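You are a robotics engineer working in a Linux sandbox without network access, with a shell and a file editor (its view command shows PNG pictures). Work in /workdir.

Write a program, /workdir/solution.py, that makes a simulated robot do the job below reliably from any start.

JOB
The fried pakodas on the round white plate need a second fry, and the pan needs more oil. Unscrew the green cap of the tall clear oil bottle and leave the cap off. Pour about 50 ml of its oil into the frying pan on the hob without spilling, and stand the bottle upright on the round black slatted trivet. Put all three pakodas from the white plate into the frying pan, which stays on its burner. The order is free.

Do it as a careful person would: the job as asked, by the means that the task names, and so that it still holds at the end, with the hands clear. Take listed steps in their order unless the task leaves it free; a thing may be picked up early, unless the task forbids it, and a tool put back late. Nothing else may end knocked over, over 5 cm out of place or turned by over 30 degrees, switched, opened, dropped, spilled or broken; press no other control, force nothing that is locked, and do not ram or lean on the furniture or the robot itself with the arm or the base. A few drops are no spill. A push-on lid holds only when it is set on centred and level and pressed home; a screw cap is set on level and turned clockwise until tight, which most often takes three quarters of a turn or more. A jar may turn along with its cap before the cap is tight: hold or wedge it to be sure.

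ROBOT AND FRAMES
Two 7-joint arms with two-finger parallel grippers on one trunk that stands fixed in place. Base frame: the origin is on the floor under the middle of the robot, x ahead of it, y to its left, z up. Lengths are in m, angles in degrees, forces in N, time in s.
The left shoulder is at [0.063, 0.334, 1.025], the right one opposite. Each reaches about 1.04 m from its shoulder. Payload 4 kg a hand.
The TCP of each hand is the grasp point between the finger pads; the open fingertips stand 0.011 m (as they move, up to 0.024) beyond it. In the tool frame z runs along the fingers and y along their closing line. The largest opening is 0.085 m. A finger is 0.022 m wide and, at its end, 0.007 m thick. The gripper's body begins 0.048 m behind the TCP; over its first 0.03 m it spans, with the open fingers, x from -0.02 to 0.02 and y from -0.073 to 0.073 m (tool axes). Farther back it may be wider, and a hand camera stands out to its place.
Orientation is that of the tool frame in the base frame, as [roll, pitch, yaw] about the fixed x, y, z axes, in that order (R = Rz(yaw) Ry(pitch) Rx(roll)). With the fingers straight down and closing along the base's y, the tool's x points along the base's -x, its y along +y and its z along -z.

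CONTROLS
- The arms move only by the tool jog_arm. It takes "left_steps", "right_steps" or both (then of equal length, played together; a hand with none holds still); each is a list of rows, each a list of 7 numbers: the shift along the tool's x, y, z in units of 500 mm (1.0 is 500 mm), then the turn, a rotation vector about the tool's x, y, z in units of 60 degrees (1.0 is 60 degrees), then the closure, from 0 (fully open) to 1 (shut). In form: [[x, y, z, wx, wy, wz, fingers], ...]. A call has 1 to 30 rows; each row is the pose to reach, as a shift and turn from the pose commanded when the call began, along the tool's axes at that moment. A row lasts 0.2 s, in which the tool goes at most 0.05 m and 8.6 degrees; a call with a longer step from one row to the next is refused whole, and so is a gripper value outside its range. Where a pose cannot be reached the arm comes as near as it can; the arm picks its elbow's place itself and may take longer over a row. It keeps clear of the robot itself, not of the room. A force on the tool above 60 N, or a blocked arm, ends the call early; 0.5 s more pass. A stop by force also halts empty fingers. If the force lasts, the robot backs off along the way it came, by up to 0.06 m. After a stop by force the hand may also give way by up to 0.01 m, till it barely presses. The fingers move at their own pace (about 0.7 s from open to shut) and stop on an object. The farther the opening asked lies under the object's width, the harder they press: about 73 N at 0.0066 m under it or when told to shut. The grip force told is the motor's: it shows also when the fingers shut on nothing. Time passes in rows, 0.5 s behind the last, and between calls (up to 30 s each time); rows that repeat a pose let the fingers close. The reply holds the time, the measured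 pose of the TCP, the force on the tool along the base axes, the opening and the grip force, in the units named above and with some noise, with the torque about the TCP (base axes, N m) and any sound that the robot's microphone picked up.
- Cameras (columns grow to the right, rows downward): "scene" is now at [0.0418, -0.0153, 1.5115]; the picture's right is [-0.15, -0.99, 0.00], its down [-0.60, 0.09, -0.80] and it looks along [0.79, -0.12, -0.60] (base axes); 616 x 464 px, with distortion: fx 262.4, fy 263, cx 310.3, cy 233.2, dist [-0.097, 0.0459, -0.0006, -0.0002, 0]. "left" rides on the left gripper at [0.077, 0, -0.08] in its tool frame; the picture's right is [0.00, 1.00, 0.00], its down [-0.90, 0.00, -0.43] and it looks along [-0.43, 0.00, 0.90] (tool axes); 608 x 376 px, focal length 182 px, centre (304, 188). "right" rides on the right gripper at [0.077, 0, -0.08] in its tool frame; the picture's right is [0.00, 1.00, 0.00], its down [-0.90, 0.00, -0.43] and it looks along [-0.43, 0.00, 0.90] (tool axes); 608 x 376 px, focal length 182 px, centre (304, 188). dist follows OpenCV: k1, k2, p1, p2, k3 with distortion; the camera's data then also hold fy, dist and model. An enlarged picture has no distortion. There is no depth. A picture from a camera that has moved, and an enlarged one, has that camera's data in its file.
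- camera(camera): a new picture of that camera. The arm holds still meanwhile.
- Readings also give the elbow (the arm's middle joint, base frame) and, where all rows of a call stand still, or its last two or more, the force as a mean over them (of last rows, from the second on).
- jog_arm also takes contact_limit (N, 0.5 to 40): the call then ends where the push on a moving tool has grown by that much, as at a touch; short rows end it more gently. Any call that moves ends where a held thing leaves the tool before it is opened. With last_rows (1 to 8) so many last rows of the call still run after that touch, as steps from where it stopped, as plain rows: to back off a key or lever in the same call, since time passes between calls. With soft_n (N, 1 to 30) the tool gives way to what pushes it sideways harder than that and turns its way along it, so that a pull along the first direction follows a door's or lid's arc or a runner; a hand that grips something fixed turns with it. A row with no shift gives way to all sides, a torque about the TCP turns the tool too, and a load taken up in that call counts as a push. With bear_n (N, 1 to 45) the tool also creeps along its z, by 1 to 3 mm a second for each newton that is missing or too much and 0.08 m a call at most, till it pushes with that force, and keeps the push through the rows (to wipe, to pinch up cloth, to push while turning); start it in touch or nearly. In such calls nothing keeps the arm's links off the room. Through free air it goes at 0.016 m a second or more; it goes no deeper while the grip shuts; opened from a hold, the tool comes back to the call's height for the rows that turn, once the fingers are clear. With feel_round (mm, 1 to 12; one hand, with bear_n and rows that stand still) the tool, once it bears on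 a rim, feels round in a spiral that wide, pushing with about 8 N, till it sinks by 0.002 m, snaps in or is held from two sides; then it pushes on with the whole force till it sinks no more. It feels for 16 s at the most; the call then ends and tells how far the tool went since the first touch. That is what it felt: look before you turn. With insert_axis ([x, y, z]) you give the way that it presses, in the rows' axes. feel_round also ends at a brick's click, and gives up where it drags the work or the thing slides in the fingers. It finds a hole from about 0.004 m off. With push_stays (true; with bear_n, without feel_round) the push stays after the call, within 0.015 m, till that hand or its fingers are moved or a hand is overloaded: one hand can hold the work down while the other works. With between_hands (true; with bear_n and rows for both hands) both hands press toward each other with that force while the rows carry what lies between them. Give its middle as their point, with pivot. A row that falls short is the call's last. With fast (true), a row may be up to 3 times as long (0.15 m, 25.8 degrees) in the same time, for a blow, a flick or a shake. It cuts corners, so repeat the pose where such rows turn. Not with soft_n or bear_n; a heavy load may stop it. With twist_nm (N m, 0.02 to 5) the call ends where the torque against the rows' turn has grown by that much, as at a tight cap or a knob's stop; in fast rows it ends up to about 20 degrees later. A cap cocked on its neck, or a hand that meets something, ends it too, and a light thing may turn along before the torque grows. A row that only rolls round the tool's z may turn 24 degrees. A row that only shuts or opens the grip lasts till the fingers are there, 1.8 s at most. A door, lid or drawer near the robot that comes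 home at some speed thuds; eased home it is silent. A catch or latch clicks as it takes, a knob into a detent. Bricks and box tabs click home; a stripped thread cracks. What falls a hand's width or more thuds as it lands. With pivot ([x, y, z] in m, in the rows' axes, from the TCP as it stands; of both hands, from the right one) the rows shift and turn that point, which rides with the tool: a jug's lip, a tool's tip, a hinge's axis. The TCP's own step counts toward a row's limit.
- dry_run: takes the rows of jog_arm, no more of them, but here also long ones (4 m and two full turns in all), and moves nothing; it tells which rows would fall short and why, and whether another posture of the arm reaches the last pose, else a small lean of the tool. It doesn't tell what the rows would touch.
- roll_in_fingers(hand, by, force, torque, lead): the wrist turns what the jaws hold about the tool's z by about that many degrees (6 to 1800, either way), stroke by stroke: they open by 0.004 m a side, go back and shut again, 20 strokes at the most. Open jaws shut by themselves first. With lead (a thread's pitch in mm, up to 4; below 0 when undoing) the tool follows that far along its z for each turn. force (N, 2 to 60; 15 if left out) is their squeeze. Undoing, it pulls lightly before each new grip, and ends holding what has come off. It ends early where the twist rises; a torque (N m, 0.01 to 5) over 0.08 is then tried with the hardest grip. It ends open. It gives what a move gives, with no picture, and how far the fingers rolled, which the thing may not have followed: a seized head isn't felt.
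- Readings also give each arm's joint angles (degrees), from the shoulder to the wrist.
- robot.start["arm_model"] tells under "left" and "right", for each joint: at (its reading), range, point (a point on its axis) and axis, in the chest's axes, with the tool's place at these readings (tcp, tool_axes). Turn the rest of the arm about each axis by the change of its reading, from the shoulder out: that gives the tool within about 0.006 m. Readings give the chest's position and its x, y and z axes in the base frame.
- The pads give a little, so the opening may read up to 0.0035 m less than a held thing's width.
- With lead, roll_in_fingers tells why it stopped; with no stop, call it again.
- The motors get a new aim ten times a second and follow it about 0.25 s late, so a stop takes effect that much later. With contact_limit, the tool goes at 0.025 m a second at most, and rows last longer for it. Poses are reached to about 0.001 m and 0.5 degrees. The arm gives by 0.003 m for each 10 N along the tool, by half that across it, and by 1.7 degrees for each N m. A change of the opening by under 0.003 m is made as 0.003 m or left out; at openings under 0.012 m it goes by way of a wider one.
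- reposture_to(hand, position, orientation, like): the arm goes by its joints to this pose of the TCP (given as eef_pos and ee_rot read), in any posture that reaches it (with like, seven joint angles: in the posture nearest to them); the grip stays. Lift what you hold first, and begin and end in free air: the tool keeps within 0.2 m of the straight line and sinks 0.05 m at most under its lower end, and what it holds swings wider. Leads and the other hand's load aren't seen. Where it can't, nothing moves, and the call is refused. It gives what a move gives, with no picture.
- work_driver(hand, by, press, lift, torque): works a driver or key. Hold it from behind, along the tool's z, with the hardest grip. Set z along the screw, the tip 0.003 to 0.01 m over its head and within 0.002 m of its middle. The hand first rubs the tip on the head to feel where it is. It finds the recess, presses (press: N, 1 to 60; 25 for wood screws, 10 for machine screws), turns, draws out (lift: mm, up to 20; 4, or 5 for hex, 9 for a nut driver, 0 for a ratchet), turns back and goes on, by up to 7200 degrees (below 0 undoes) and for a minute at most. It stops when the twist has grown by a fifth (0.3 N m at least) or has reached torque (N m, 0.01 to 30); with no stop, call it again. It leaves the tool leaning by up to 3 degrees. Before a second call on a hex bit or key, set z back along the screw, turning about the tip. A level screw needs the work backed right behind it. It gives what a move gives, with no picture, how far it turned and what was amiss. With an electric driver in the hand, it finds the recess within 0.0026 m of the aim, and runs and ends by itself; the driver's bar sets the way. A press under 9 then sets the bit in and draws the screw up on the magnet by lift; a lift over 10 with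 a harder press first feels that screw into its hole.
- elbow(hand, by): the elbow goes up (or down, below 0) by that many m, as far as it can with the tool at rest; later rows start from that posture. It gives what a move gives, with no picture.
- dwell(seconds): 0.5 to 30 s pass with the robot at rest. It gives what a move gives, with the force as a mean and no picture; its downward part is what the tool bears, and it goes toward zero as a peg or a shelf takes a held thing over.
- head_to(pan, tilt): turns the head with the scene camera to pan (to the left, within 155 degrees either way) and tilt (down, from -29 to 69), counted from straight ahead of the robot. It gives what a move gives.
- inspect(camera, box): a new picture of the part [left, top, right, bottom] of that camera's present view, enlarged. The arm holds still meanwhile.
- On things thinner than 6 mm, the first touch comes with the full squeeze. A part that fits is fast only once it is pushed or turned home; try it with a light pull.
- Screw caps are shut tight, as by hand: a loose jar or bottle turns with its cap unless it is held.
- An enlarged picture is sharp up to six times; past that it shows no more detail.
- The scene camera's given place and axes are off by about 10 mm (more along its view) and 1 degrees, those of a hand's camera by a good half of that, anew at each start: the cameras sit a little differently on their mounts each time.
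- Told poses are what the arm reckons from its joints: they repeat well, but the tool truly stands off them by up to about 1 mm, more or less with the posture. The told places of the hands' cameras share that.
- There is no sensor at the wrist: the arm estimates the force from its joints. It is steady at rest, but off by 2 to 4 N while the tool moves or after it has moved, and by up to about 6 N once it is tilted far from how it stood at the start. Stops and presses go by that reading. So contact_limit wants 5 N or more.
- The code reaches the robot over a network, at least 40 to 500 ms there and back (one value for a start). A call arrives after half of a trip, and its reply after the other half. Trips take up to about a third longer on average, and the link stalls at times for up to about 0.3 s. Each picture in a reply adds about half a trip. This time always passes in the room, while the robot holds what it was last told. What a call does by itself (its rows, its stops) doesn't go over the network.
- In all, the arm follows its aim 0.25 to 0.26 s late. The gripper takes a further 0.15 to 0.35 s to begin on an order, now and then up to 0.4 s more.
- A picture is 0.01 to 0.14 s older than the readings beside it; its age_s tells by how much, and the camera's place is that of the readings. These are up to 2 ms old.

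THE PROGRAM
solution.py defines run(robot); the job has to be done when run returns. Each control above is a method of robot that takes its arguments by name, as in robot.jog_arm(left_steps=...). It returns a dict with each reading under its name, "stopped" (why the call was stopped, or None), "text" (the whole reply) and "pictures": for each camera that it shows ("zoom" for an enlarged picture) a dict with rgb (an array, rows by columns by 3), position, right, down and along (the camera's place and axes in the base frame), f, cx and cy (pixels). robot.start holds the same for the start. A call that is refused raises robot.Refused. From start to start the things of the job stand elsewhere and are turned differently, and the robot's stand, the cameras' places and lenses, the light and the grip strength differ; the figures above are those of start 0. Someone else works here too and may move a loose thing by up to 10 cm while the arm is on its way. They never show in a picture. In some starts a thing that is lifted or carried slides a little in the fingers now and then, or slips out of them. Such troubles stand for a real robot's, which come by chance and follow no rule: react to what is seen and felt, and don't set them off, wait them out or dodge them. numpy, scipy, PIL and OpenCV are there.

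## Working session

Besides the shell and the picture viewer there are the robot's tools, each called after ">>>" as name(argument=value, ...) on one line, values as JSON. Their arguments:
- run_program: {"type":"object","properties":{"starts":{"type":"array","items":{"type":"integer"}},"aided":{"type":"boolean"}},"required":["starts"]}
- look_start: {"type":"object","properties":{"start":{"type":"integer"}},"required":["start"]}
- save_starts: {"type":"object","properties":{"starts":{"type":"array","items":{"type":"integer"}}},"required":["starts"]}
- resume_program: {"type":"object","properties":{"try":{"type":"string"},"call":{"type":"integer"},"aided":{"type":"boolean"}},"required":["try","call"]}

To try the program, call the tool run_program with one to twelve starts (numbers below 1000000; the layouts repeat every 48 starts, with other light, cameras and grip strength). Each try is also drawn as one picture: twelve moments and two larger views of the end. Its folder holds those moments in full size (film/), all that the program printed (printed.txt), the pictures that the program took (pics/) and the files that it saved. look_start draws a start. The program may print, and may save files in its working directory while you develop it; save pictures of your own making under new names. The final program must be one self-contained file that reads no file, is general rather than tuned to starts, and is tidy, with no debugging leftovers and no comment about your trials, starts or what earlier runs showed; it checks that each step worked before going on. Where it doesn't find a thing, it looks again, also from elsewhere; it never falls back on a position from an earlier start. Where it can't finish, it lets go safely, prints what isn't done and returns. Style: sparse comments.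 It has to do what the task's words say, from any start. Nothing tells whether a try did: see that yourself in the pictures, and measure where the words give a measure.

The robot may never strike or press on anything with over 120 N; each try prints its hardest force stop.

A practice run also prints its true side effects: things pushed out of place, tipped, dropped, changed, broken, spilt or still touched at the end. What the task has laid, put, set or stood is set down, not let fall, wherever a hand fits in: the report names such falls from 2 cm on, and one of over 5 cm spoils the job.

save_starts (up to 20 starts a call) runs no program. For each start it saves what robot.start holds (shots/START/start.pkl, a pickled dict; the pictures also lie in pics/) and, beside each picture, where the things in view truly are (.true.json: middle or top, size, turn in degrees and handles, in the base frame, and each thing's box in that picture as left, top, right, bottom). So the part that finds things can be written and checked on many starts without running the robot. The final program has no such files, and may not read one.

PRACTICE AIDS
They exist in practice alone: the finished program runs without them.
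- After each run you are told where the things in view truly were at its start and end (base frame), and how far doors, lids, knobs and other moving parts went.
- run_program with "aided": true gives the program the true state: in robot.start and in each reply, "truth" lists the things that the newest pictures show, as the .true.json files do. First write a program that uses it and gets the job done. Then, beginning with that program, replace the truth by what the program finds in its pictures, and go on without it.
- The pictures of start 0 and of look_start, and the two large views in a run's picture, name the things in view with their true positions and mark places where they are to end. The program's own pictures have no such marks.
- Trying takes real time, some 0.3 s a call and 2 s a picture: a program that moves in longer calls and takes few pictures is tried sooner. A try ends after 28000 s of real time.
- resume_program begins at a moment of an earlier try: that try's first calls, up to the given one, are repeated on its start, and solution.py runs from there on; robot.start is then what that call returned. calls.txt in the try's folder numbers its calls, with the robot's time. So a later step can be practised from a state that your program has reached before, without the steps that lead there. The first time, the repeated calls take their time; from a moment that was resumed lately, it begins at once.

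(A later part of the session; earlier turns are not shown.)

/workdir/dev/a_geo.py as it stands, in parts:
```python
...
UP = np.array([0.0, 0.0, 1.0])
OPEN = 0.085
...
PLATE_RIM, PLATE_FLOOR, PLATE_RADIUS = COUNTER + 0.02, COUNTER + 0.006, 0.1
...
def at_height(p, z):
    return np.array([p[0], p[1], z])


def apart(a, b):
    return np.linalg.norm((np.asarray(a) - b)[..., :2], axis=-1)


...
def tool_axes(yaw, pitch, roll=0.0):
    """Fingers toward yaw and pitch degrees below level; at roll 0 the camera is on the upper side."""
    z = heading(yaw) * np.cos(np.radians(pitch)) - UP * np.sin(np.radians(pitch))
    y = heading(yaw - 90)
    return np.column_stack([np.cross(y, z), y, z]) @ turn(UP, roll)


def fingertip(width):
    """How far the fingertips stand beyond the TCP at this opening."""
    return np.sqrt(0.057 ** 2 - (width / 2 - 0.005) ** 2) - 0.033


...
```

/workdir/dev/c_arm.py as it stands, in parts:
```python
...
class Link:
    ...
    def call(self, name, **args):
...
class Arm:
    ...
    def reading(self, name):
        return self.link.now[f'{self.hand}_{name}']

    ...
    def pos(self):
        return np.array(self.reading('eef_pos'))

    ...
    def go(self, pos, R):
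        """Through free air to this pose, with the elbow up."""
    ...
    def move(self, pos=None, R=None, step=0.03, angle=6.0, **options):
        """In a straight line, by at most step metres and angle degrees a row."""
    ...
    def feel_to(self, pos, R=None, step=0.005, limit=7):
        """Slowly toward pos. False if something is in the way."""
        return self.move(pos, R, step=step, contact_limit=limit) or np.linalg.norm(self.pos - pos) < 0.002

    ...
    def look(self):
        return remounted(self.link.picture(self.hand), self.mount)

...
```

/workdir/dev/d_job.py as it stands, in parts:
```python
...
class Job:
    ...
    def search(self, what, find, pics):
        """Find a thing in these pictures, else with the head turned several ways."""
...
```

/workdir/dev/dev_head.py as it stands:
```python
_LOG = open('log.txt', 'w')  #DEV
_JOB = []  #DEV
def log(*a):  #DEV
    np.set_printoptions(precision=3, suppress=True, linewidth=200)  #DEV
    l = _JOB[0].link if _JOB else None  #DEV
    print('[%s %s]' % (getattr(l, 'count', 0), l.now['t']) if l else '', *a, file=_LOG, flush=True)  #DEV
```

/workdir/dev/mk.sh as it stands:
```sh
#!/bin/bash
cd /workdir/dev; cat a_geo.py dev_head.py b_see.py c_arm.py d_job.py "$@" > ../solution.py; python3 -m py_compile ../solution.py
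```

```bash
cd /workdir/runs; for s in 1 3 5 18 24 33 6 10 15 21 36 43; do echo "== $s $(grep GAP 024_start$s/log.txt | cut -d' ' -f4)"; grep -E "WEDGE|lump yaw|Traceback" 024_start$s/log.txt | sed -E 's/^\[[0-9]+ [0-9.]+\] //; s/ lump yaw (\S+) width (\S+).*/ NEW \1 \2/; s/WEDGE //; s/True/T/; s/False/F/' | head -11; done
```

```text
== 1 0.0271
 NEW -80 0.0294
T off -0.6 yaw -10 | z23.7 f1.3 w27.3 s0.2 | z13.9 f1.2 w27.3 s1.6 | z2.5 f0.1 w28.3 s4.0 | z17.5 f-1.3 w28.3 s4.9 lift 16.5 tilt 8
T off -0.6 yaw -7 | z23.7 f2.9 w26.8 s0.0 | z14.2 f3.4 w27.3 s1.6 | z2.5 f4.4 w28.3 s5.5 | z17.5 f0.4 w28.3 s5.0 lift 16.5 tilt 8
T off 0.4 yaw -7 | z24.1 f0.1 w26.8 s0.0 | z13.8 f4.0 w27.3 s2.3 | z3.0 f5.5 w28.3 s5.3 | z17.2 f-0.8 w28.3 s4.8 lift 16.5 tilt 9
 NEW -79 0.0324
T off -0.1 yaw -11 | z23.6 f1.2 w26.8 s0.0 | z15.4 f4.5 w27.6 s1.8 | z1.3 f1.8 w27.6 s2.3 | z16.7 f-0.9 w27.6 s1.7 lift 17.5 tilt 25
T off -1.6 yaw 0 | z24.1 f2.5 w27.3 s0.1 | z15.0 f3.9 w28.1 s2.7 | z1.8 f2.6 w28.1 s1.6 | z16.8 f0.4 w28.1 s1.4 lift 17.5 tilt 23
F off -1.8 yaw 0 | z24.2 f0.8 w27.6 s0.0 | z13.1 f3.0 w28.3 s2.3 | z5.9 f0.2 w27.6 s2.1 | z20.9 f-0.5 w27.6 s2.3 lift 17.5 tilt 21
 NEW -89 0.0299
T off -0.5 yaw -1 | z23.4 f2.4 w27.6 s0.2 | z13.8 f1.8 w27.6 s0.0 | z3.0 f2.1 w27.6 s1.2 | z17.7 f-1.5 w27.6 s0.6 lift 18.5 tilt 23
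T off -2.5 yaw -6 | z23.7 f1.4 w27.6 s0.0 | z13.8 f2.1 w28.1 s0.8 | z2.5 f0.8 w27.6 s1.7 | z17.5 f-0.2 w27.6 s1.5 lift 18.5 tilt 23
== 3 0.0263
 NEW -80 0.0297
T off 0.2 yaw -10 | z23.6 f-1.1 w26.4 s0.1 | z14.0 f0.4 w26.8 s1.3 | z2.7 f0.1 w28.1 s7.0 | z17.6 f0.9 w28.1 s6.8 lift 16.5 tilt 10
T off -0.6 yaw -6 | z23.8 f1.3 w26.4 s0.1 | z14.1 f2.2 w26.8 s2.4 | z2.2 f-0.7 w28.1 s7.5 | z17.2 f-0.2 w28.1 s7.5 lift 16.5 tilt 9
T off 0.4 yaw -7 | z23.4 f-0.2 w26.0 s0.1 | z14.1 f2.0 w26.8 s3.1 | z2.9 f1.3 w28.1 s7.5 | z17.1 f-0.5 w28.1 s7.4 lift 15.5 tilt 9
 NEW -79 0.0332
F off 0.9 yaw -11 | z23.8 f-2.0 w26.0 s0.1 | z15.5 f2.6 w26.4 s1.1 | z15.3 f1.7 w26.8 s2.8 | z28.9 f-3.9 w26.0 s0.1 lift -0.5 tilt 0
F off 2.7 yaw -16 | z23.6 f-0.1 w26.0 s0.0 | z15.5 f3.1 w26.4 s1.6 | z15.4 f3.6 w26.8 s2.3 | z28.5 f-0.8 w26.0 s0.1 lift -0.5 tilt 0
F off 1.7 yaw -18 | z23.9 f-0.1 w26.0 s0.0 | z15.4 f2.2 w26.4 s1.6 | z15.1 f2.4 w26.4 s2.8 | z28.9 f0.1 w26.0 s0.0 lift -0.5 tilt 0
 NEW -79 0.0334
F off 1.0 yaw -20 | z23.9 f0.2 w26.4 s0.2 | z15.3 f2.7 w26.8 s1.5 | z15.3 f1.7 w26.8 s1.8 | z29.0 f-2.8 w26.4 s0.0 lift -0.5 tilt 0
F off 3.0 yaw -20 | z23.5 f-0.6 w26.4 s0.0 | z15.1 f2.9 w26.8 s1.5 | z15.0 f1.9 w26.8 s2.1 | z28.7 f-2.3 w26.4 s0.0 lift -0.5 tilt 0
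== 5 0.0255
 NEW -81 0.0311
T off 1.0 yaw -9 | z24.0 f1.8 w25.2 s0.1 | z15.1 f4.2 w26.4 s4.0 | z2.5 f4.4 w27.6 s13.2 | z16.3 f-2.5 w27.6 s12.8 lift 15.5 tilt 9
T off 0.0 yaw -7 | z23.8 f0.8 w25.6 s0.0 | z15.1 f3.3 w26.4 s3.4 | z2.3 f3.7 w28.1 s13.2 | z16.0 f-0.4 w27.6 s12.9 lift 15.5 tilt 10
T off 0.2 yaw -8 | z23.8 f0.7 w25.6 s0.1 | z14.8 f4.4 w26.4 s3.8 | z2.6 f1.4 w28.1 s13.0 | z16.2 f-1.0 w27.6 s12.0 lift 15.5 tilt 9
 NEW -81 0.0344
F off 1.5 yaw -9 | z23.9 f1.7 w25.6 s0.0 | z15.9 f5.8 w26.8 s2.7 | z15.9 f4.6 w26.8 s3.2 | z25.5 f-3.4 w25.6 s0.1 lift -0.5 tilt 0
F off 2.5 yaw -11 | z23.4 f1.2 w25.6 s0.1 | z15.8 f5.1 w26.4 s2.6 | z15.9 f3.6 w26.4 s2.8 | z25.0 f-2.2 w25.6 s0.1 lift -0.5 tilt 0
F off 1.2 yaw -15 | z24.0 f0.3 w25.6 s0.1 | z15.9 f4.7 w26.4 s2.2 | z16.2 f3.2 w26.4 s2.3 | z29.3 f-1.0 w25.6 s0.1 lift -0.5 tilt 0
 NEW -80 0.0342
 NEW -83 0.0337
F off 1.0 yaw -15 | z23.9 f1.2 w25.6 s0.0 | z15.8 f4.3 w26.4 s1.9 | z15.2 f7.8 w28.3 s5.2 | z17.0 f3.1 w24.4 s1.5 lift -0.5 tilt 0
== 18 0.0271
 NEW -73 0.0294
T off 0.9 yaw -17 | z23.9 f1.2 w26.8 s0.1 | z13.6 f1.8 w27.2 s1.7 | z2.6 f0.5 w28.3 s4.3 | z18.1 f-0.2 w28.3 s4.3 lift 17.5 tilt 12
T off -1.3 yaw -13 | z23.6 f0.7 w27.6 s0.1 | z13.3 f1.8 w27.9 s0.8 | z3.4 f2.9 w28.3 s3.5 | z17.2 f-1.7 w28.3 s4.6 lift 15.5 tilt 12
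T off -2.2 yaw -15 | z23.5 f1.0 w26.8 s0.2 | z13.8 f3.3 w27.2 s1.6 | z2.5 f2.8 w28.3 s5.5 | z17.2 f-0.6 w28.3 s5.6 lift 16.5 tilt 11
 NEW -81 0.0325
T off 1.3 yaw -9 | z24.7 f2.0 w27.6 s0.0 | z14.8 f4.6 w28.3 s2.5 | z1.5 f3.2 w27.6 s3.2 | z15.9 f-2.2 w27.6 s3.9 lift 17.5 tilt 22
T off -1.2 yaw 3 | z23.7 f2.5 w26.8 s0.0 | z14.7 f4.5 w27.6 s2.9 | z1.6 f0.1 w27.6 s1.3 | z16.6 f-0.6 w27.6 s1.8 lift 18.5 tilt 23
T off -0.5 yaw -1 | z23.2 f1.8 w27.2 s0.0 | z15.0 f3.7 w27.9 s2.2 | z2.0 f1.8 w27.2 s0.2 | z16.4 f-0.8 w26.8 s0.0 lift -0.5 tilt 2
 NEW -80 0.0298
T off 0.2 yaw 6 | z24.2 f1.4 w26.8 s0.1 | z13.1 f1.6 w26.8 s0.1 | z3.3 f1.8 w26.8 s0.1 | z17.7 f-0.1 w26.8 s0.1 lift -0.5 tilt 2
T off -1.6 yaw 3 | z24.1 f0.9 w26.8 s0.0 | z12.7 f0.9 w26.8 s0.0 | z3.4 f1.0 w27.2 s0.0 | z17.9 f-1.3 w26.8 s0.0 lift -0.5 tilt 2
== 24 0.0255
 NEW -79 0.0305
F off 0.8 yaw -11 | z24.3 f1.7 w25.9 s0.1 | z14.2 f4.6 w26.9 s2.6 | z13.3 f1.4 w25.5 s0.1 | z29.3 f0.7 w25.5 s0.1 lift 0.5 tilt 0
T off -0.2 yaw -29 | z23.8 f1.0 w25.5 s0.2 | z12.9 f1.5 w25.5 s0.0 | z6.9 f6.6 w27.3 s7.5 | z17.5 f0.5 w25.5 s0.1 lift 0.5 tilt 0
T off -0.2 yaw -30 | z23.5 f2.3 w25.2 s0.1 | z13.7 f1.2 w25.2 s0.0 | z6.4 f8.7 w27.3 s10.6 | z18.0 f0.6 w25.2 s0.1 lift 0.5 tilt 0
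 NEW -99 0.0291
T off 0.9 yaw -9 | z24.6 f1.4 w25.9 s0.1 | z13.9 f1.8 w25.9 s0.9 | z1.8 f1.2 w28.0 s0.0 | z17.3 f-0.2 w25.5 s0.0 lift 0.5 tilt 1
== 33 0.0271
 NEW -79 0.0310
T off -1.5 yaw -11 | z23.3 f-0.6 w26.7 s0.1 | z14.2 f2.3 w27.3 s1.8 | z3.3 f3.1 w28.4 s6.2 | z17.2 f0.3 w28.4 s5.9 lift 15.5 tilt 11
T off -0.4 yaw -9 | z24.3 f2.5 w27.5 s0.2 | z13.4 f1.3 w27.5 s0.5 | z2.5 f1.4 w28.4 s5.7 | z18.2 f-0.8 w28.4 s5.2 lift 17.5 tilt 9
T off -1.2 yaw -7 | z23.8 f2.2 w27.5 s0.0 | z13.4 f1.7 w27.5 s0.7 | z3.3 f3.1 w28.4 s4.6 | z17.8 f0.2 w27.3 s0.0 lift 0.5 tilt 0
 NEW -72 0.0306
T off -1.2 yaw -13 | z23.9 f1.7 w27.3 s0.2 | z13.4 f1.7 w27.3 s1.1 | z3.5 f2.4 w28.4 s4.0 | z17.8 f0.2 w28.4 s5.2 lift 8.5 tilt 16
T off -0.6 yaw -11 | z23.7 f0.3 w26.7 s0.1 | z13.6 f2.6 w27.3 s1.7 | z3.1 f3.2 w28.1 s4.8 | z17.2 f-0.5 w28.1 s5.3 lift 15.5 tilt 11
T off -1.2 yaw -9 | z24.0 f1.7 w27.5 s0.2 | z13.5 f1.5 w27.5 s0.1 | z3.0 f1.5 w27.3 s0.0 | z18.5 f0.1 w27.3 s0.0 lift 0.5 tilt 2
 NEW -72 0.0267
T off -1.8 yaw -7 | z23.6 f1.9 w27.3 s0.0 | z13.5 f1.1 w27.3 s0.0 | z3.4 f1.0 w27.3 s0.1 | z18.0 f-0.6 w27.3 s0.0 lift 0.5 tilt 2
T off 0.1 yaw -7 | z24.0 f1.8 w27.3 s0.0 | z13.2 f1.9 w27.3 s0.0 | z3.1 f1.4 w27.3 s0.0 | z18.0 f-0.3 w27.3 s0.0 lift 0.5 tilt 2
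== 6 0.0271
 NEW -80 0.0306
T off 0.9 yaw -10 | z24.0 f4.6 w26.8 s0.0 | z14.1 f5.3 w27.3 s1.2 | z2.8 f4.4 w28.3 s5.4 | z17.3 f1.1 w28.3 s5.0 lift 15.5 tilt 9
T off -0.1 yaw -6 | z23.4 f3.3 w26.8 s0.0 | z14.5 f5.5 w27.3 s1.3 | z2.5 f5.4 w28.3 s5.6 | z17.4 f1.6 w28.3 s5.2 lift 16.5 tilt 9
T off -0.1 yaw -6 | z24.2 f4.3 w27.6 s0.1 | z13.5 f3.6 w28.1 s1.1 | z3.3 f3.9 w28.9 s4.2 | z17.7 f1.7 w28.9 s4.1 lift 16.5 tilt 9
 NEW -82 0.0340
T off 1.2 yaw -8 | z23.9 f3.4 w27.6 s0.0 | z14.6 f6.9 w28.3 s2.7 | z2.0 f4.3 w27.6 s1.0 | z17.2 f2.4 w27.6 s0.9 lift 17.5 tilt 22
T off -1.3 yaw 1 | z23.7 f3.4 w27.3 s0.1 | z14.5 f7.1 w28.1 s2.7 | z2.2 f4.3 w27.6 s1.0 | z17.5 f1.6 w27.6 s1.0 lift 18.5 tilt 23
T off -1.3 yaw -1 | z23.4 f4.0 w27.3 s0.0 | z14.2 f6.9 w28.1 s2.5 | z1.8 f5.0 w27.6 s0.9 | z17.4 f-0.2 w27.6 s0.5 lift 17.5 tilt 24
 NEW -82 0.0333
T off 1.0 yaw 3 | z23.8 f3.4 w27.6 s0.1 | z13.4 f5.0 w28.1 s1.8 | z3.1 f7.0 w26.5 s9.1 | z17.9 f2.5 w26.5 s8.6 lift 17.5 tilt 26
T off -2.2 yaw -0 | z24.1 f3.3 w27.6 s0.0 | z13.5 f4.0 w28.1 s1.9 | z2.7 f3.7 w27.6 s0.6 | z17.4 f-0.9 w27.6 s1.0 lift 16.5 tilt 26
== 10 0.0263
 NEW -82 0.0290
T off -0.6 yaw -8 | z23.7 f2.4 w26.3 s0.1 | z14.2 f5.3 w26.6 s2.5 | z2.7 f3.6 w28.5 s8.0 | z16.6 f-1.5 w28.1 s6.6 lift 15.5 tilt 9
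T off 0.6 yaw -6 | z23.9 f1.7 w26.3 s0.0 | z14.2 f3.3 w26.6 s2.9 | z2.6 f2.9 w28.1 s7.1 | z17.5 f0.0 w28.1 s7.3 lift 16.5 tilt 9
T off -0.4 yaw -7 | z23.8 f2.6 w26.3 s0.1 | z14.2 f4.6 w26.6 s2.1 | z2.5 f3.4 w28.1 s8.1 | z17.8 f-1.2 w28.1 s7.0 lift 16.5 tilt 8
 NEW -80 0.0318
F off -0.1 yaw -10 | z23.9 f0.4 w25.9 s0.0 | z15.3 f6.2 w27.4 s3.3 | z15.3 f4.5 w27.4 s3.0 | z25.3 f-1.8 w25.9 s0.1 lift -0.5 tilt 0
F off 2.8 yaw -11 | z23.7 f1.6 w25.9 s0.1 | z15.5 f5.1 w27.4 s2.6 | z14.6 f3.2 w27.8 s4.0 | z25.6 f-1.7 w25.9 s0.1 lift -0.5 tilt 0
F off 1.8 yaw -12 | z23.8 f2.2 w25.9 s0.0 | z15.6 f5.0 w26.6 s2.1 | z15.4 f4.2 w26.6 s2.6 | z24.5 f-0.9 w25.9 s0.1 lift -0.5 tilt 0
 NEW -80 0.0323
F off -0.0 yaw -15 | z24.3 f1.8 w25.9 s0.0 | z15.1 f7.4 w27.4 s2.8 | z12.3 f2.0 w26.6 s2.2 | z27.2 f-1.1 w25.9 s0.0 lift -0.5 tilt 1
F off 2.6 yaw -18 | z24.0 f1.1 w26.3 s0.2 | z14.9 f5.1 w26.6 s2.2 | z14.8 f4.0 w26.6 s2.4 | z28.4 f-0.2 w26.3 s0.0 lift -0.5 tilt 1
== 15 0.0255
 NEW -81 0.0300
T off -1.8 yaw -9 | z23.7 f-0.5 w25.2 s0.0 | z14.9 f2.1 w26.0 s3.7 | z3.5 f2.2 w27.6 s14.4 | z16.3 f-1.8 w27.6 s14.7 lift 14.5 tilt 9
T off -0.8 yaw -7 | z23.7 f-1.6 w25.6 s0.1 | z14.7 f3.4 w26.4 s4.1 | z2.2 f1.3 w27.2 s7.0 | z17.2 f-2.3 w27.2 s6.3 lift 15.5 tilt 8
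T off -0.8 yaw -7 | z24.2 f0.1 w25.2 s0.1 | z13.7 f0.6 w26.0 s3.0 | z2.8 f-0.7 w35.6 s0.0 | z16.8 f-2.0 w25.6 s0.1 lift 0.5 tilt 1
 NEW -81 0.0329
F off -1.1 yaw -9 | z23.6 f-1.3 w25.6 s0.0 | z15.6 f3.7 w26.8 s3.0 | z18.3 f7.8 w16.4 s0.3 | z26.2 f-2.3 w26.4 s0.0 lift -0.5 tilt 0
F off 0.0 yaw -15 | z24.6 f-0.3 w25.6 s0.2 | z15.3 f4.1 w26.4 s3.0 | z18.1 f6.7 w16.8 s0.1 | z26.4 f-2.3 w25.6 s0.0 lift -0.5 tilt 0
F off 1.0 yaw -17 | z23.7 f-2.3 w25.6 s0.0 | z15.6 f1.4 w26.0 s2.0 | z18.3 f9.5 w16.0 s2.7 | z25.1 f-1.9 w25.2 s0.1 lift -0.5 tilt 0
 NEW -97 0.0328
T off -1.4 yaw -2 | z24.4 f-0.9 w26.0 s0.1 | z15.2 f3.8 w26.8 s3.8 | z1.3 f0.6 w27.2 s6.7 | z16.4 f-1.3 w27.2 s7.0 lift 17.5 tilt 22
T off -2.8 yaw -1 | z24.0 f-1.0 w25.2 s0.1 | z15.5 f4.0 w26.4 s4.3 | z1.2 f1.9 w26.8 s10.1 | z15.3 f-1.9 w26.8 s9.8 lift 17.5 tilt 23
== 21 0.0263
 NEW -79 0.0293
T off -0.3 yaw -11 | z24.3 f1.5 w26.5 s0.0 | z14.4 f3.2 w26.9 s2.5 | z2.0 f2.5 w27.9 s7.1 | z16.8 f-0.2 w27.9 s6.6 lift 16.5 tilt 11
T off -0.1 yaw -11 | z23.7 f1.2 w25.8 s0.0 | z14.3 f4.9 w27.2 s3.2 | z2.3 f2.8 w27.9 s7.7 | z16.9 f-0.5 w27.9 s7.4 lift 16.5 tilt 11
T off -1.1 yaw -11 | z23.6 f1.0 w25.8 s0.0 | z14.2 f4.4 w26.9 s2.9 | z2.9 f3.1 w27.9 s8.1 | z17.5 f-0.8 w27.9 s7.2 lift 16.5 tilt 11
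 NEW -80 0.0329
T off -0.0 yaw -10 | z23.4 f1.5 w25.8 s0.2 | z15.6 f7.3 w27.2 s3.7 | z1.0 f2.9 w27.2 s5.0 | z15.9 f-0.3 w27.2 s4.9 lift 17.5 tilt 23
T off -0.8 yaw -0 | z23.6 f1.2 w26.9 s0.1 | z15.4 f4.9 w27.5 s3.9 | z0.5 f1.9 w25.8 s0.3 | z16.4 f-0.6 w25.8 s0.0 lift -0.5 tilt 4
T off -1.6 yaw 5 | z24.3 f1.2 w25.8 s0.1 | z12.8 f1.5 w25.8 s0.1 | z2.8 f1.4 w25.8 s0.2 | z17.9 f0.4 w25.8 s0.2 lift -0.5 tilt 4
 NEW -79 0.0290
T off -0.3 yaw 2 | z23.2 f0.8 w25.8 s0.0 | z13.5 f0.8 w25.8 s0.0 | z3.2 f1.5 w26.5 s0.0 | z18.3 f-0.4 w25.8 s0.1 lift -0.5 tilt 4
T off -1.3 yaw 2 | z23.8 f0.9 w26.5 s0.0 | z12.6 f2.1 w26.5 s0.0 | z3.3 f1.6 w26.5 s0.1 | z18.2 f-0.2 w26.5 s0.0 lift -0.5 tilt 4
== 36 0.0263
 NEW -80 0.0306
T off -1.4 yaw -10 | z24.1 f1.5 w26.8 s0.1 | z13.8 f2.4 w26.8 s1.6 | z9.1 f10.0 w28.3 s14.0 | z17.0 f-2.2 w27.6 s9.2 lift 15.5 tilt 9
T off -4.3 yaw -6 | z24.2 f0.4 w26.0 s0.0 | z14.0 f2.2 w26.8 s2.7 | z2.6 f2.4 w27.9 s8.5 | z17.1 f-1.1 w27.9 s7.9 lift 16.5 tilt 8
T off -0.4 yaw -7 | z24.4 f1.4 w26.0 s0.1 | z13.8 f3.2 w26.8 s2.4 | z2.5 f2.1 w28.3 s7.8 | z16.6 f-1.0 w27.9 s6.7 lift 15.5 tilt 8
 NEW -98 0.0337
T off -1.0 yaw 8 | z23.8 f0.6 w26.0 s0.0 | z15.2 f4.5 w27.2 s3.4 | z1.0 f2.0 w27.2 s4.4 | z16.3 f-0.5 w27.2 s5.1 lift 18.5 tilt 22
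T off -2.0 yaw -1 | z23.6 f1.2 w26.8 s0.0 | z15.3 f2.9 w27.2 s2.5 | z1.7 f1.0 w26.8 s0.4 | z16.6 f-0.6 w26.4 s0.0 lift -0.5 tilt 3
T off -2.0 yaw 3 | z23.9 f0.7 w26.8 s0.1 | z12.8 f0.4 w26.8 s0.0 | z3.0 f0.7 w26.8 s0.3 | z18.0 f-1.8 w26.8 s0.0 lift -0.5 tilt 3
 NEW -99 0.0311
T off -1.4 yaw 5 | z23.9 f1.3 w26.0 s0.1 | z13.3 f1.6 w26.0 s0.1 | z3.1 f1.1 w26.0 s0.2 | z18.6 f-1.1 w26.0 s0.0 lift -0.5 tilt 3
T off -2.5 yaw 2 | z24.2 f1.0 w26.0 s0.1 | z12.6 f1.2 w26.0 s0.1 | z3.1 f1.1 w26.0 s0.3 | z18.9 f-1.1 w26.0 s0.2 lift -0.5 tilt 3
== 43 0.0255
 NEW -74 0.0300
T off 1.6 yaw -16 | z24.0 f0.7 w26.1 s0.1 | z13.8 f3.3 w26.7 s2.5 | z7.2 f9.2 w28.5 s12.0 | z17.0 f-0.4 w25.5 s0.2 lift 0.5 tilt 0
T off 0.6 yaw -28 | z24.0 f0.5 w25.2 s0.1 | z14.5 f2.7 w25.5 s1.1 | z8.1 f8.7 w27.9 s11.1 | z17.1 f-0.1 w25.2 s0.0 lift 0.5 tilt 0
F off 0.6 yaw -28 | z24.0 f1.8 w26.1 s0.0 | z14.0 f2.4 w26.1 s0.8 | z11.5 f3.9 w26.4 s9.7 | z23.3 f0.6 w24.0 s0.1 lift 0.5 tilt 0
 NEW -89 0.0297
T off 1.7 yaw -13 | z24.3 f0.2 w25.2 s0.1 | z14.6 f3.7 w26.1 s3.6 | z2.2 f3.2 w27.6 s8.9 | z16.8 f0.2 w27.6 s8.5 lift 16.5 tilt 12
T off -0.3 yaw -13 | z24.2 f0.6 w25.5 s0.1 | z14.0 f3.7 w26.4 s3.3 | z3.0 f3.2 w27.6 s7.7 | z17.4 f-0.1 w27.6 s7.0 lift 15.5 tilt 10
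T off -0.3 yaw -12 | z23.7 f0.3 w25.5 s0.1 | z14.3 f3.3 w26.4 s2.6 | z3.0 f3.6 w27.6 s7.0 | z17.5 f0.3 w27.6 s7.0 lift 16.5 tilt 10
 NEW -79 0.0335
F off 2.0 yaw -11 | z23.3 f0.0 w25.5 s0.2 | z16.1 f5.6 w26.7 s2.6 | z15.9 f5.4 w26.7 s2.7 | z29.4 f0.8 w25.2 s0.1 lift -0.5 tilt 0
F off 3.8 yaw -15 | z23.4 f1.3 w25.2 s0.2 | z15.8 f6.1 w26.1 s2.9 | z16.0 f4.5 w26.1 s2.5 | z29.3 f0.7 w25.2 s0.1 lift -0.5 tilt 0
```

```bash
cd /workdir/runs; grep -h "!" 024_start*/log.txt | sed -E 's/^\[[0-9]+ [0-9.]+\] +//; s/[0-9.]+/N/g' | cut -c1-200 | sort | uniq -c | sort -rn | head; echo; grep -n -B3 -A3 "w16.4" 024_start15/log.txt | cut -c1-330; echo; grep -B6 -A3 "w35.6" 024_start15/log.txt | cut -c1-300; ls 024_start15; sed -n 30,60p 024_start15/calls.txt | cut -c1-200
```

```text
     28 ! jog_arm stopped in row N (left hand): the force on the tool changed by as much as was asked; the commanded pose now lies on the row's line, as far along as t {}
     16 ! jog_arm stopped in row N (left hand): the held thing left the tool; the commanded pose is now the measured one {}
      3 ! jog_arm stopped in row N (left hand): the force on the tool changed by as much as was asked; the commanded pose now lies on the row's line, as far along as th {}

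20-[60 135.9]  sight [0.435 0.187 0.888] err mm [-0.142 -3.409] true [0.435, 0.19, 0.888] -90.0 0
21-[63 145.0]    ! jog_arm stopped in row 11 (left hand): the force on the tool changed by as much as was asked; the commanded pose now lies on the row's line, as far along as t {}
22-[64 146.6]    ! jog_arm stopped in row 5 (left hand): the held thing left the tool; the commanded pose is now the measured one {}
23:[65 146.6] WEDGE False off -1.1 yaw -9 | z23.6 f-1.3 w25.6 s0.0 | z15.6 f3.7 w26.8 s3.0 | z18.3 f7.8 w16.4 s0.3 | z26.2 f-2.3 w26.4 s0.0 lift -0.5 tilt 0
24-[70 153.7]  sight [0.434 0.185 0.888] err mm [ 0.371 -3.832] true [0.434, 0.189, 0.888] -96.0 0
25-[73 163.3]    ! jog_arm stopped in row 12 (left hand): the force on the tool changed by as much as was asked; the commanded pose now lies on the row's line, as far along as t {}
26-[74 164.9]    ! jog_arm stopped in row 5 (left hand): the held thing left the tool; the commanded pose is now the measured one {}

[16 38.3]  lump yaw -81 width 0.0300 [0.498 0.232 0.888] err mm [-2.082  1.836] true [0.5, 0.23, 0.889] -90.0 0
[18 43.9]  sight [0.499 0.228 0.888] err mm [-0.955 -2.482] true [0.5, 0.23, 0.889] -90.0 0
[23 55.9] WEDGE True off -1.8 yaw -9 | z23.7 f-0.5 w25.2 s0.0 | z14.9 f2.1 w26.0 s3.7 | z3.5 f2.2 w27.6 s14.4 | z16.3 f-1.8 w27.6 s14.7 lift 14.5 tilt 9
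[28 64.1]  sight [0.499 0.228 0.888] err mm [-0.468 -2.26 ] true [0.499, 0.23, 0.889] -88.0 0
[33 76.2] WEDGE True off -0.8 yaw -7 | z23.7 f-1.6 w25.6 s0.1 | z14.7 f3.4 w26.4 s4.1 | z2.2 f1.3 w27.2 s7.0 | z17.2 f-2.3 w27.2 s6.3 lift 15.5 tilt 8
[38 84.2]  sight [0.498 0.228 0.888] err mm [-1.288 -2.278] true [0.499, 0.23, 0.889] -88.0 0
[43 96.8] WEDGE True off -0.8 yaw -7 | z24.2 f0.1 w25.2 s0.1 | z13.7 f0.6 w26.0 s3.0 | z2.8 f-0.7 w35.6 s0.0 | z16.8 f-2.0 w25.6 s0.1 lift 0.5 tilt 1
[48 106.1] lumps 3
[50 110.2]  sight None
[52 116.2]  sight None
calls.txt
film
film.png
log.txt
pics
printed.txt
solution.py
30 70.2 s jog_arm
31 74.2 s jog_arm
32 76.2 s jog_arm
33 76.5 s camera
34 78.5 s jog_arm
35 80.4 s jog_arm
36 82.2 s jog_arm
37 84.2 s jog_arm
38 84.6 s camera
39 86.7 s jog_arm
40 90.5 s jog_arm
41 94.7 s jog_arm
42 96.8 s jog_arm
43 97.1 s camera
44 99.3 s jog_arm
45 100.6 s jog_arm
46 103.0 s jog_arm
47 106.1 s jog_arm
48 106.5 s camera
49 110.2 s jog_arm
50 110.5 s camera
51 116.2 s jog_arm
52 116.6 s camera
53 120.4 s jog_arm
54 120.7 s camera
55 124.6 s jog_arm
56 125.0 s camera
57 130.5 s jog_arm
58 130.9 s camera
59 135.9 s jog_arm
60 136.2 s camera
```

```bash
cd /workdir/dev; python3 - <<'EOF'
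import re,glob
for B in ('020','021','022','023'):
    for f in sorted(glob.glob(f'/workdir/runs/{B}_start*/log.txt')):
        prev=None
        for l in open(f):
            m=re.search(r'CYC (\w+) (\S+) (\S+) (\[.*?\]) (\[.*?\]) (\d+) (\[.*?\]) (\[.*?\]) dz (\S+)',l)
            if m:
                a=eval(m[4]); b=eval(m[5])
                if a[2]>25 or b[1]>25 or a[1]>float(m[2])+5 or b[0]>float(m[2])+5 or a[1]<float(m[2])-1 or b[0]<float(m[2])-1:
                    print(B,f.split('start')[1].split('/')[0],m[1],m[2],'from',m[3],a[:3],b,'| prev',prev)
                prev=(m[2],b)
EOF
```

```text
021 1 A 26.3 from 32.5 [1.1, 26.8, 14.7] [34.3, 1.1] | prev ('25.1', [27.3, 5.6])
021 1 A 26.4 from 32.8 [1.8, 35.6, 1.5] [26.8, 9.5] | prev ('27.3', [28.1, 0.4])
021 15 A 25.9 from 38.8 [1.4, 24.0, 44.4] [26.0, 0.0] | prev ('25.2', [25.6, 0.1])
021 3 B 26.0 from 33.5 [2.1, 36.0, 0.8] [26.4, 0.1] | prev ('24.9', [28.1, 12.7])
021 33 A 24.9 from 43.2 [1.4, 22.7, 50.5] [25.7, 0.6] | prev ('25.0', [25.7, 0.3])
021 36 B 27.2 from 38.4 [2.1, 36.5, 0.1] [27.2, 0.1] | prev ('24.8', [25.3, 0.8])
021 43 A 26.3 from 32.7 [1.2, 27.3, 28.0] [26.4, 1.5] | prev ('24.7', [27.9, 12.0])
021 5 A 25.1 from 38.4 [2.3, 27.1, 8.5] [31.9, 0.9] | prev ('25.2', [27.1, 7.0])
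021 6 C 27.1 from 38.5 [2.4, 25.2, 0.8] [25.2, 0.5] | prev None
022 10 ramp 17.0 from 28.1 [5.2, 26.6, 0.7] [17.0, 0.0] | prev ('19.1', [19.2, 0.1])
022 15 high 19.9 from 29.6 [2.2, 28.8, 0.8] [20.4, 0.3] | prev ('21.0', [22.0, 2.6])
022 15 ramp 16.1 from 24.8 [4.3, 25.2, 1.2] [16.8, 2.3] | prev ('15.9', [17.6, 9.4])
022 15 back1 18.3 from 27.2 [4.1, 17.6, 47.0] [18.8, 1.6] | prev ('17.4', [18.8, 6.6])
022 15 lim 15.1 from 26.0 [2.3, 24.4, 0.1] [16.4, 3.5] | prev ('16.9', [17.2, 0.9])
022 15 B 14.4 from 24.8 [2.5, 24.0, 0.1] [14.8, 0.3] | prev ('15.1', [16.4, 3.5])
022 21 B 26.6 from 36.7 [3.0, 25.5, 0.1] [25.5, 0.3] | prev ('26.1', [27.5, 12.8])
022 21 B 17.4 from 28.6 [1.8, 16.3, 4.3] [16.3, 3.7] | prev ('18.4', [17.7, 2.2])
022 21 B 14.6 from 25.5 [2.0, 13.3, 2.9] [13.3, 2.8] | prev ('15.5', [15.3, 4.0])
022 21 B 16.3 from 25.5 [1.9, 24.8, 1.4] [16.7, 1.3] | prev ('16.3', [17.7, 5.1])
022 21 B 14.2 from 25.5 [2.2, 24.1, 0.0] [15.0, 1.2] | prev ('16.3', [16.7, 1.3])
022 21 B 21.4 from 31.6 [2.1, 30.3, 0.0] [21.1, 0.2] | prev ('21.9', [23.1, 3.9])
022 3 B 20.0 from 30.4 [2.0, 28.4, 0.0] [20.4, 0.1] | prev ('20.9', [22.0, 1.9])
022 3 high 14.4 from 23.6 [2.0, 23.6, 0.1] [14.9, 2.4] | prev ('14.9', [14.9, 19.5])
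022 43 A 34.7 from 43 [2.2, 36.0, 58.5] [36.0, 58.6] | prev ('32.5', [36.0, 17.9])
022 5 lim 17.8 from 29.3 [2.1, 23.2, 2.3] [18.0, 1.1] | prev ('19.4', [19.6, 1.0])
022 5 high 16.1 from 25.6 [2.3, 22.3, 1.3] [16.8, 1.5] | prev ('15.7', [17.5, 6.1])
022 5 B 20.2 from 29.3 [1.9, 29.3, 0.1] [20.8, 0.9] | prev ('20.1', [21.1, 9.2])
022 5 ramp 18.3 from 28.1 [4.7, 23.6, 1.9] [19.2, 2.5] | prev ('17.5', [18.7, 11.5])
023 24 K8 25.3 from 36.0 [2.5, 25.9, 28.5] [28.0, 0.6] | prev ('24.9', [26.9, 9.9])
023 33 K2 25.0 from 36.5 [2.5, 34.8, 0.1] [25.7, 0.3] | prev ('25.5', [27.3, 7.9])
023 36 K3 25.5 from 36.5 [2.5, 30.0, 0.3] [38.4, 2.2] | prev ('25.5', [28.9, 2.5])
023 5 K5 25.0 from 36.0 [2.6, 24.8, 33.5] [28.1, 0.0] | prev ('25.4', [29.3, 0.6])
```

```bash
cd /workdir/dev; cat > e16.py <<'EOF'


def run(robot):
    import traceback
    job = Job(robot); _JOB.append(job)
    arm = job.left
    floor = PLATE_FLOOR
    def state():
        return 'z%.1f f%.1f w%.1f s%.1f' % ((arm.pos[2] - fingertip(arm.width) - floor) * 1000, arm.reading('wrist_force')[2], arm.width * 1000, arm.squeeze)
    def near(lump):
        return min(job.link.truth['pakoda'], key=lambda t: apart(t['centre'], lump))
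    def row(w):
        arm.asked = w
        job.link.call('jog_arm', left_steps=[[0.0] * 6 + [float(1 - w / OPEN)]])
    lumps = [np.array(t['centre']) for t in job.link.truth['pakoda']]
    lumps.sort(key=lambda p: p[1])
    try:
        for k, (lump, until, gap, kind) in enumerate(zip(lumps, (130, 210, 290), (0.0263, 0.0268, 0.0263), ('open', 'open', 'close'))):
            R = tool_axes(-90, 90)
            if k == 0:
                arm.go(lump + 0.1 * UP, R)
            arm.move(at_height(arm.pos, lump[2] + 0.06))
            arm.move(lump + 0.06 * UP, R)
            tip = fingertip(gap)
            log('NEW', k, kind, gap)
            misses = 0
            while job.link.now['t'] < until and misses < 2:
                arm.look(); t = near(lump); lump = np.array(t['centre'])
                R = tool_axes(t['yaw'], 90)
                arm.asked = 0.019 if kind == 'open' else 0.036
                arm.move(at_height(lump, floor + 0.031 + tip), R, step=0.01)
                out = ['%.1f' % (arm.width * 1000)]
                row(gap); out.append(state())
                if kind == 'open':
                    ok = arm.feel_to(at_height(lump, floor + 0.016 + tip), R, step=0.003, limit=12)
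                    ok = arm.feel_to(at_height(lump, floor + 0.003 + tip), R, step=0.001, limit=12); out.append(state())
                else:
                    for z in (18, 16, 14, 12, 10, 7, 3):
                        ok = arm.feel_to(at_height(lump, floor + z / 1000 + tip), R, step=0.002, limit=12); out.append(state())
                down = arm.pos
                arm.move(arm.pos + 0.006 * UP, step=0.006); out.append(state())
                misses = misses + 1 if arm.squeeze < 0.5 else 0
                arm.move(arm.pos - 0.004 * UP, step=0.006); out.append(state())
                log('WEDGE', ok, ' | '.join(out))
                row(0.036)
                arm.move(at_height(lump, floor + 0.034 + tip), R, step=0.012)
    except Exception:
        log(traceback.format_exc())
EOF
./mk.sh e16.py
```

```text
(no output)
```

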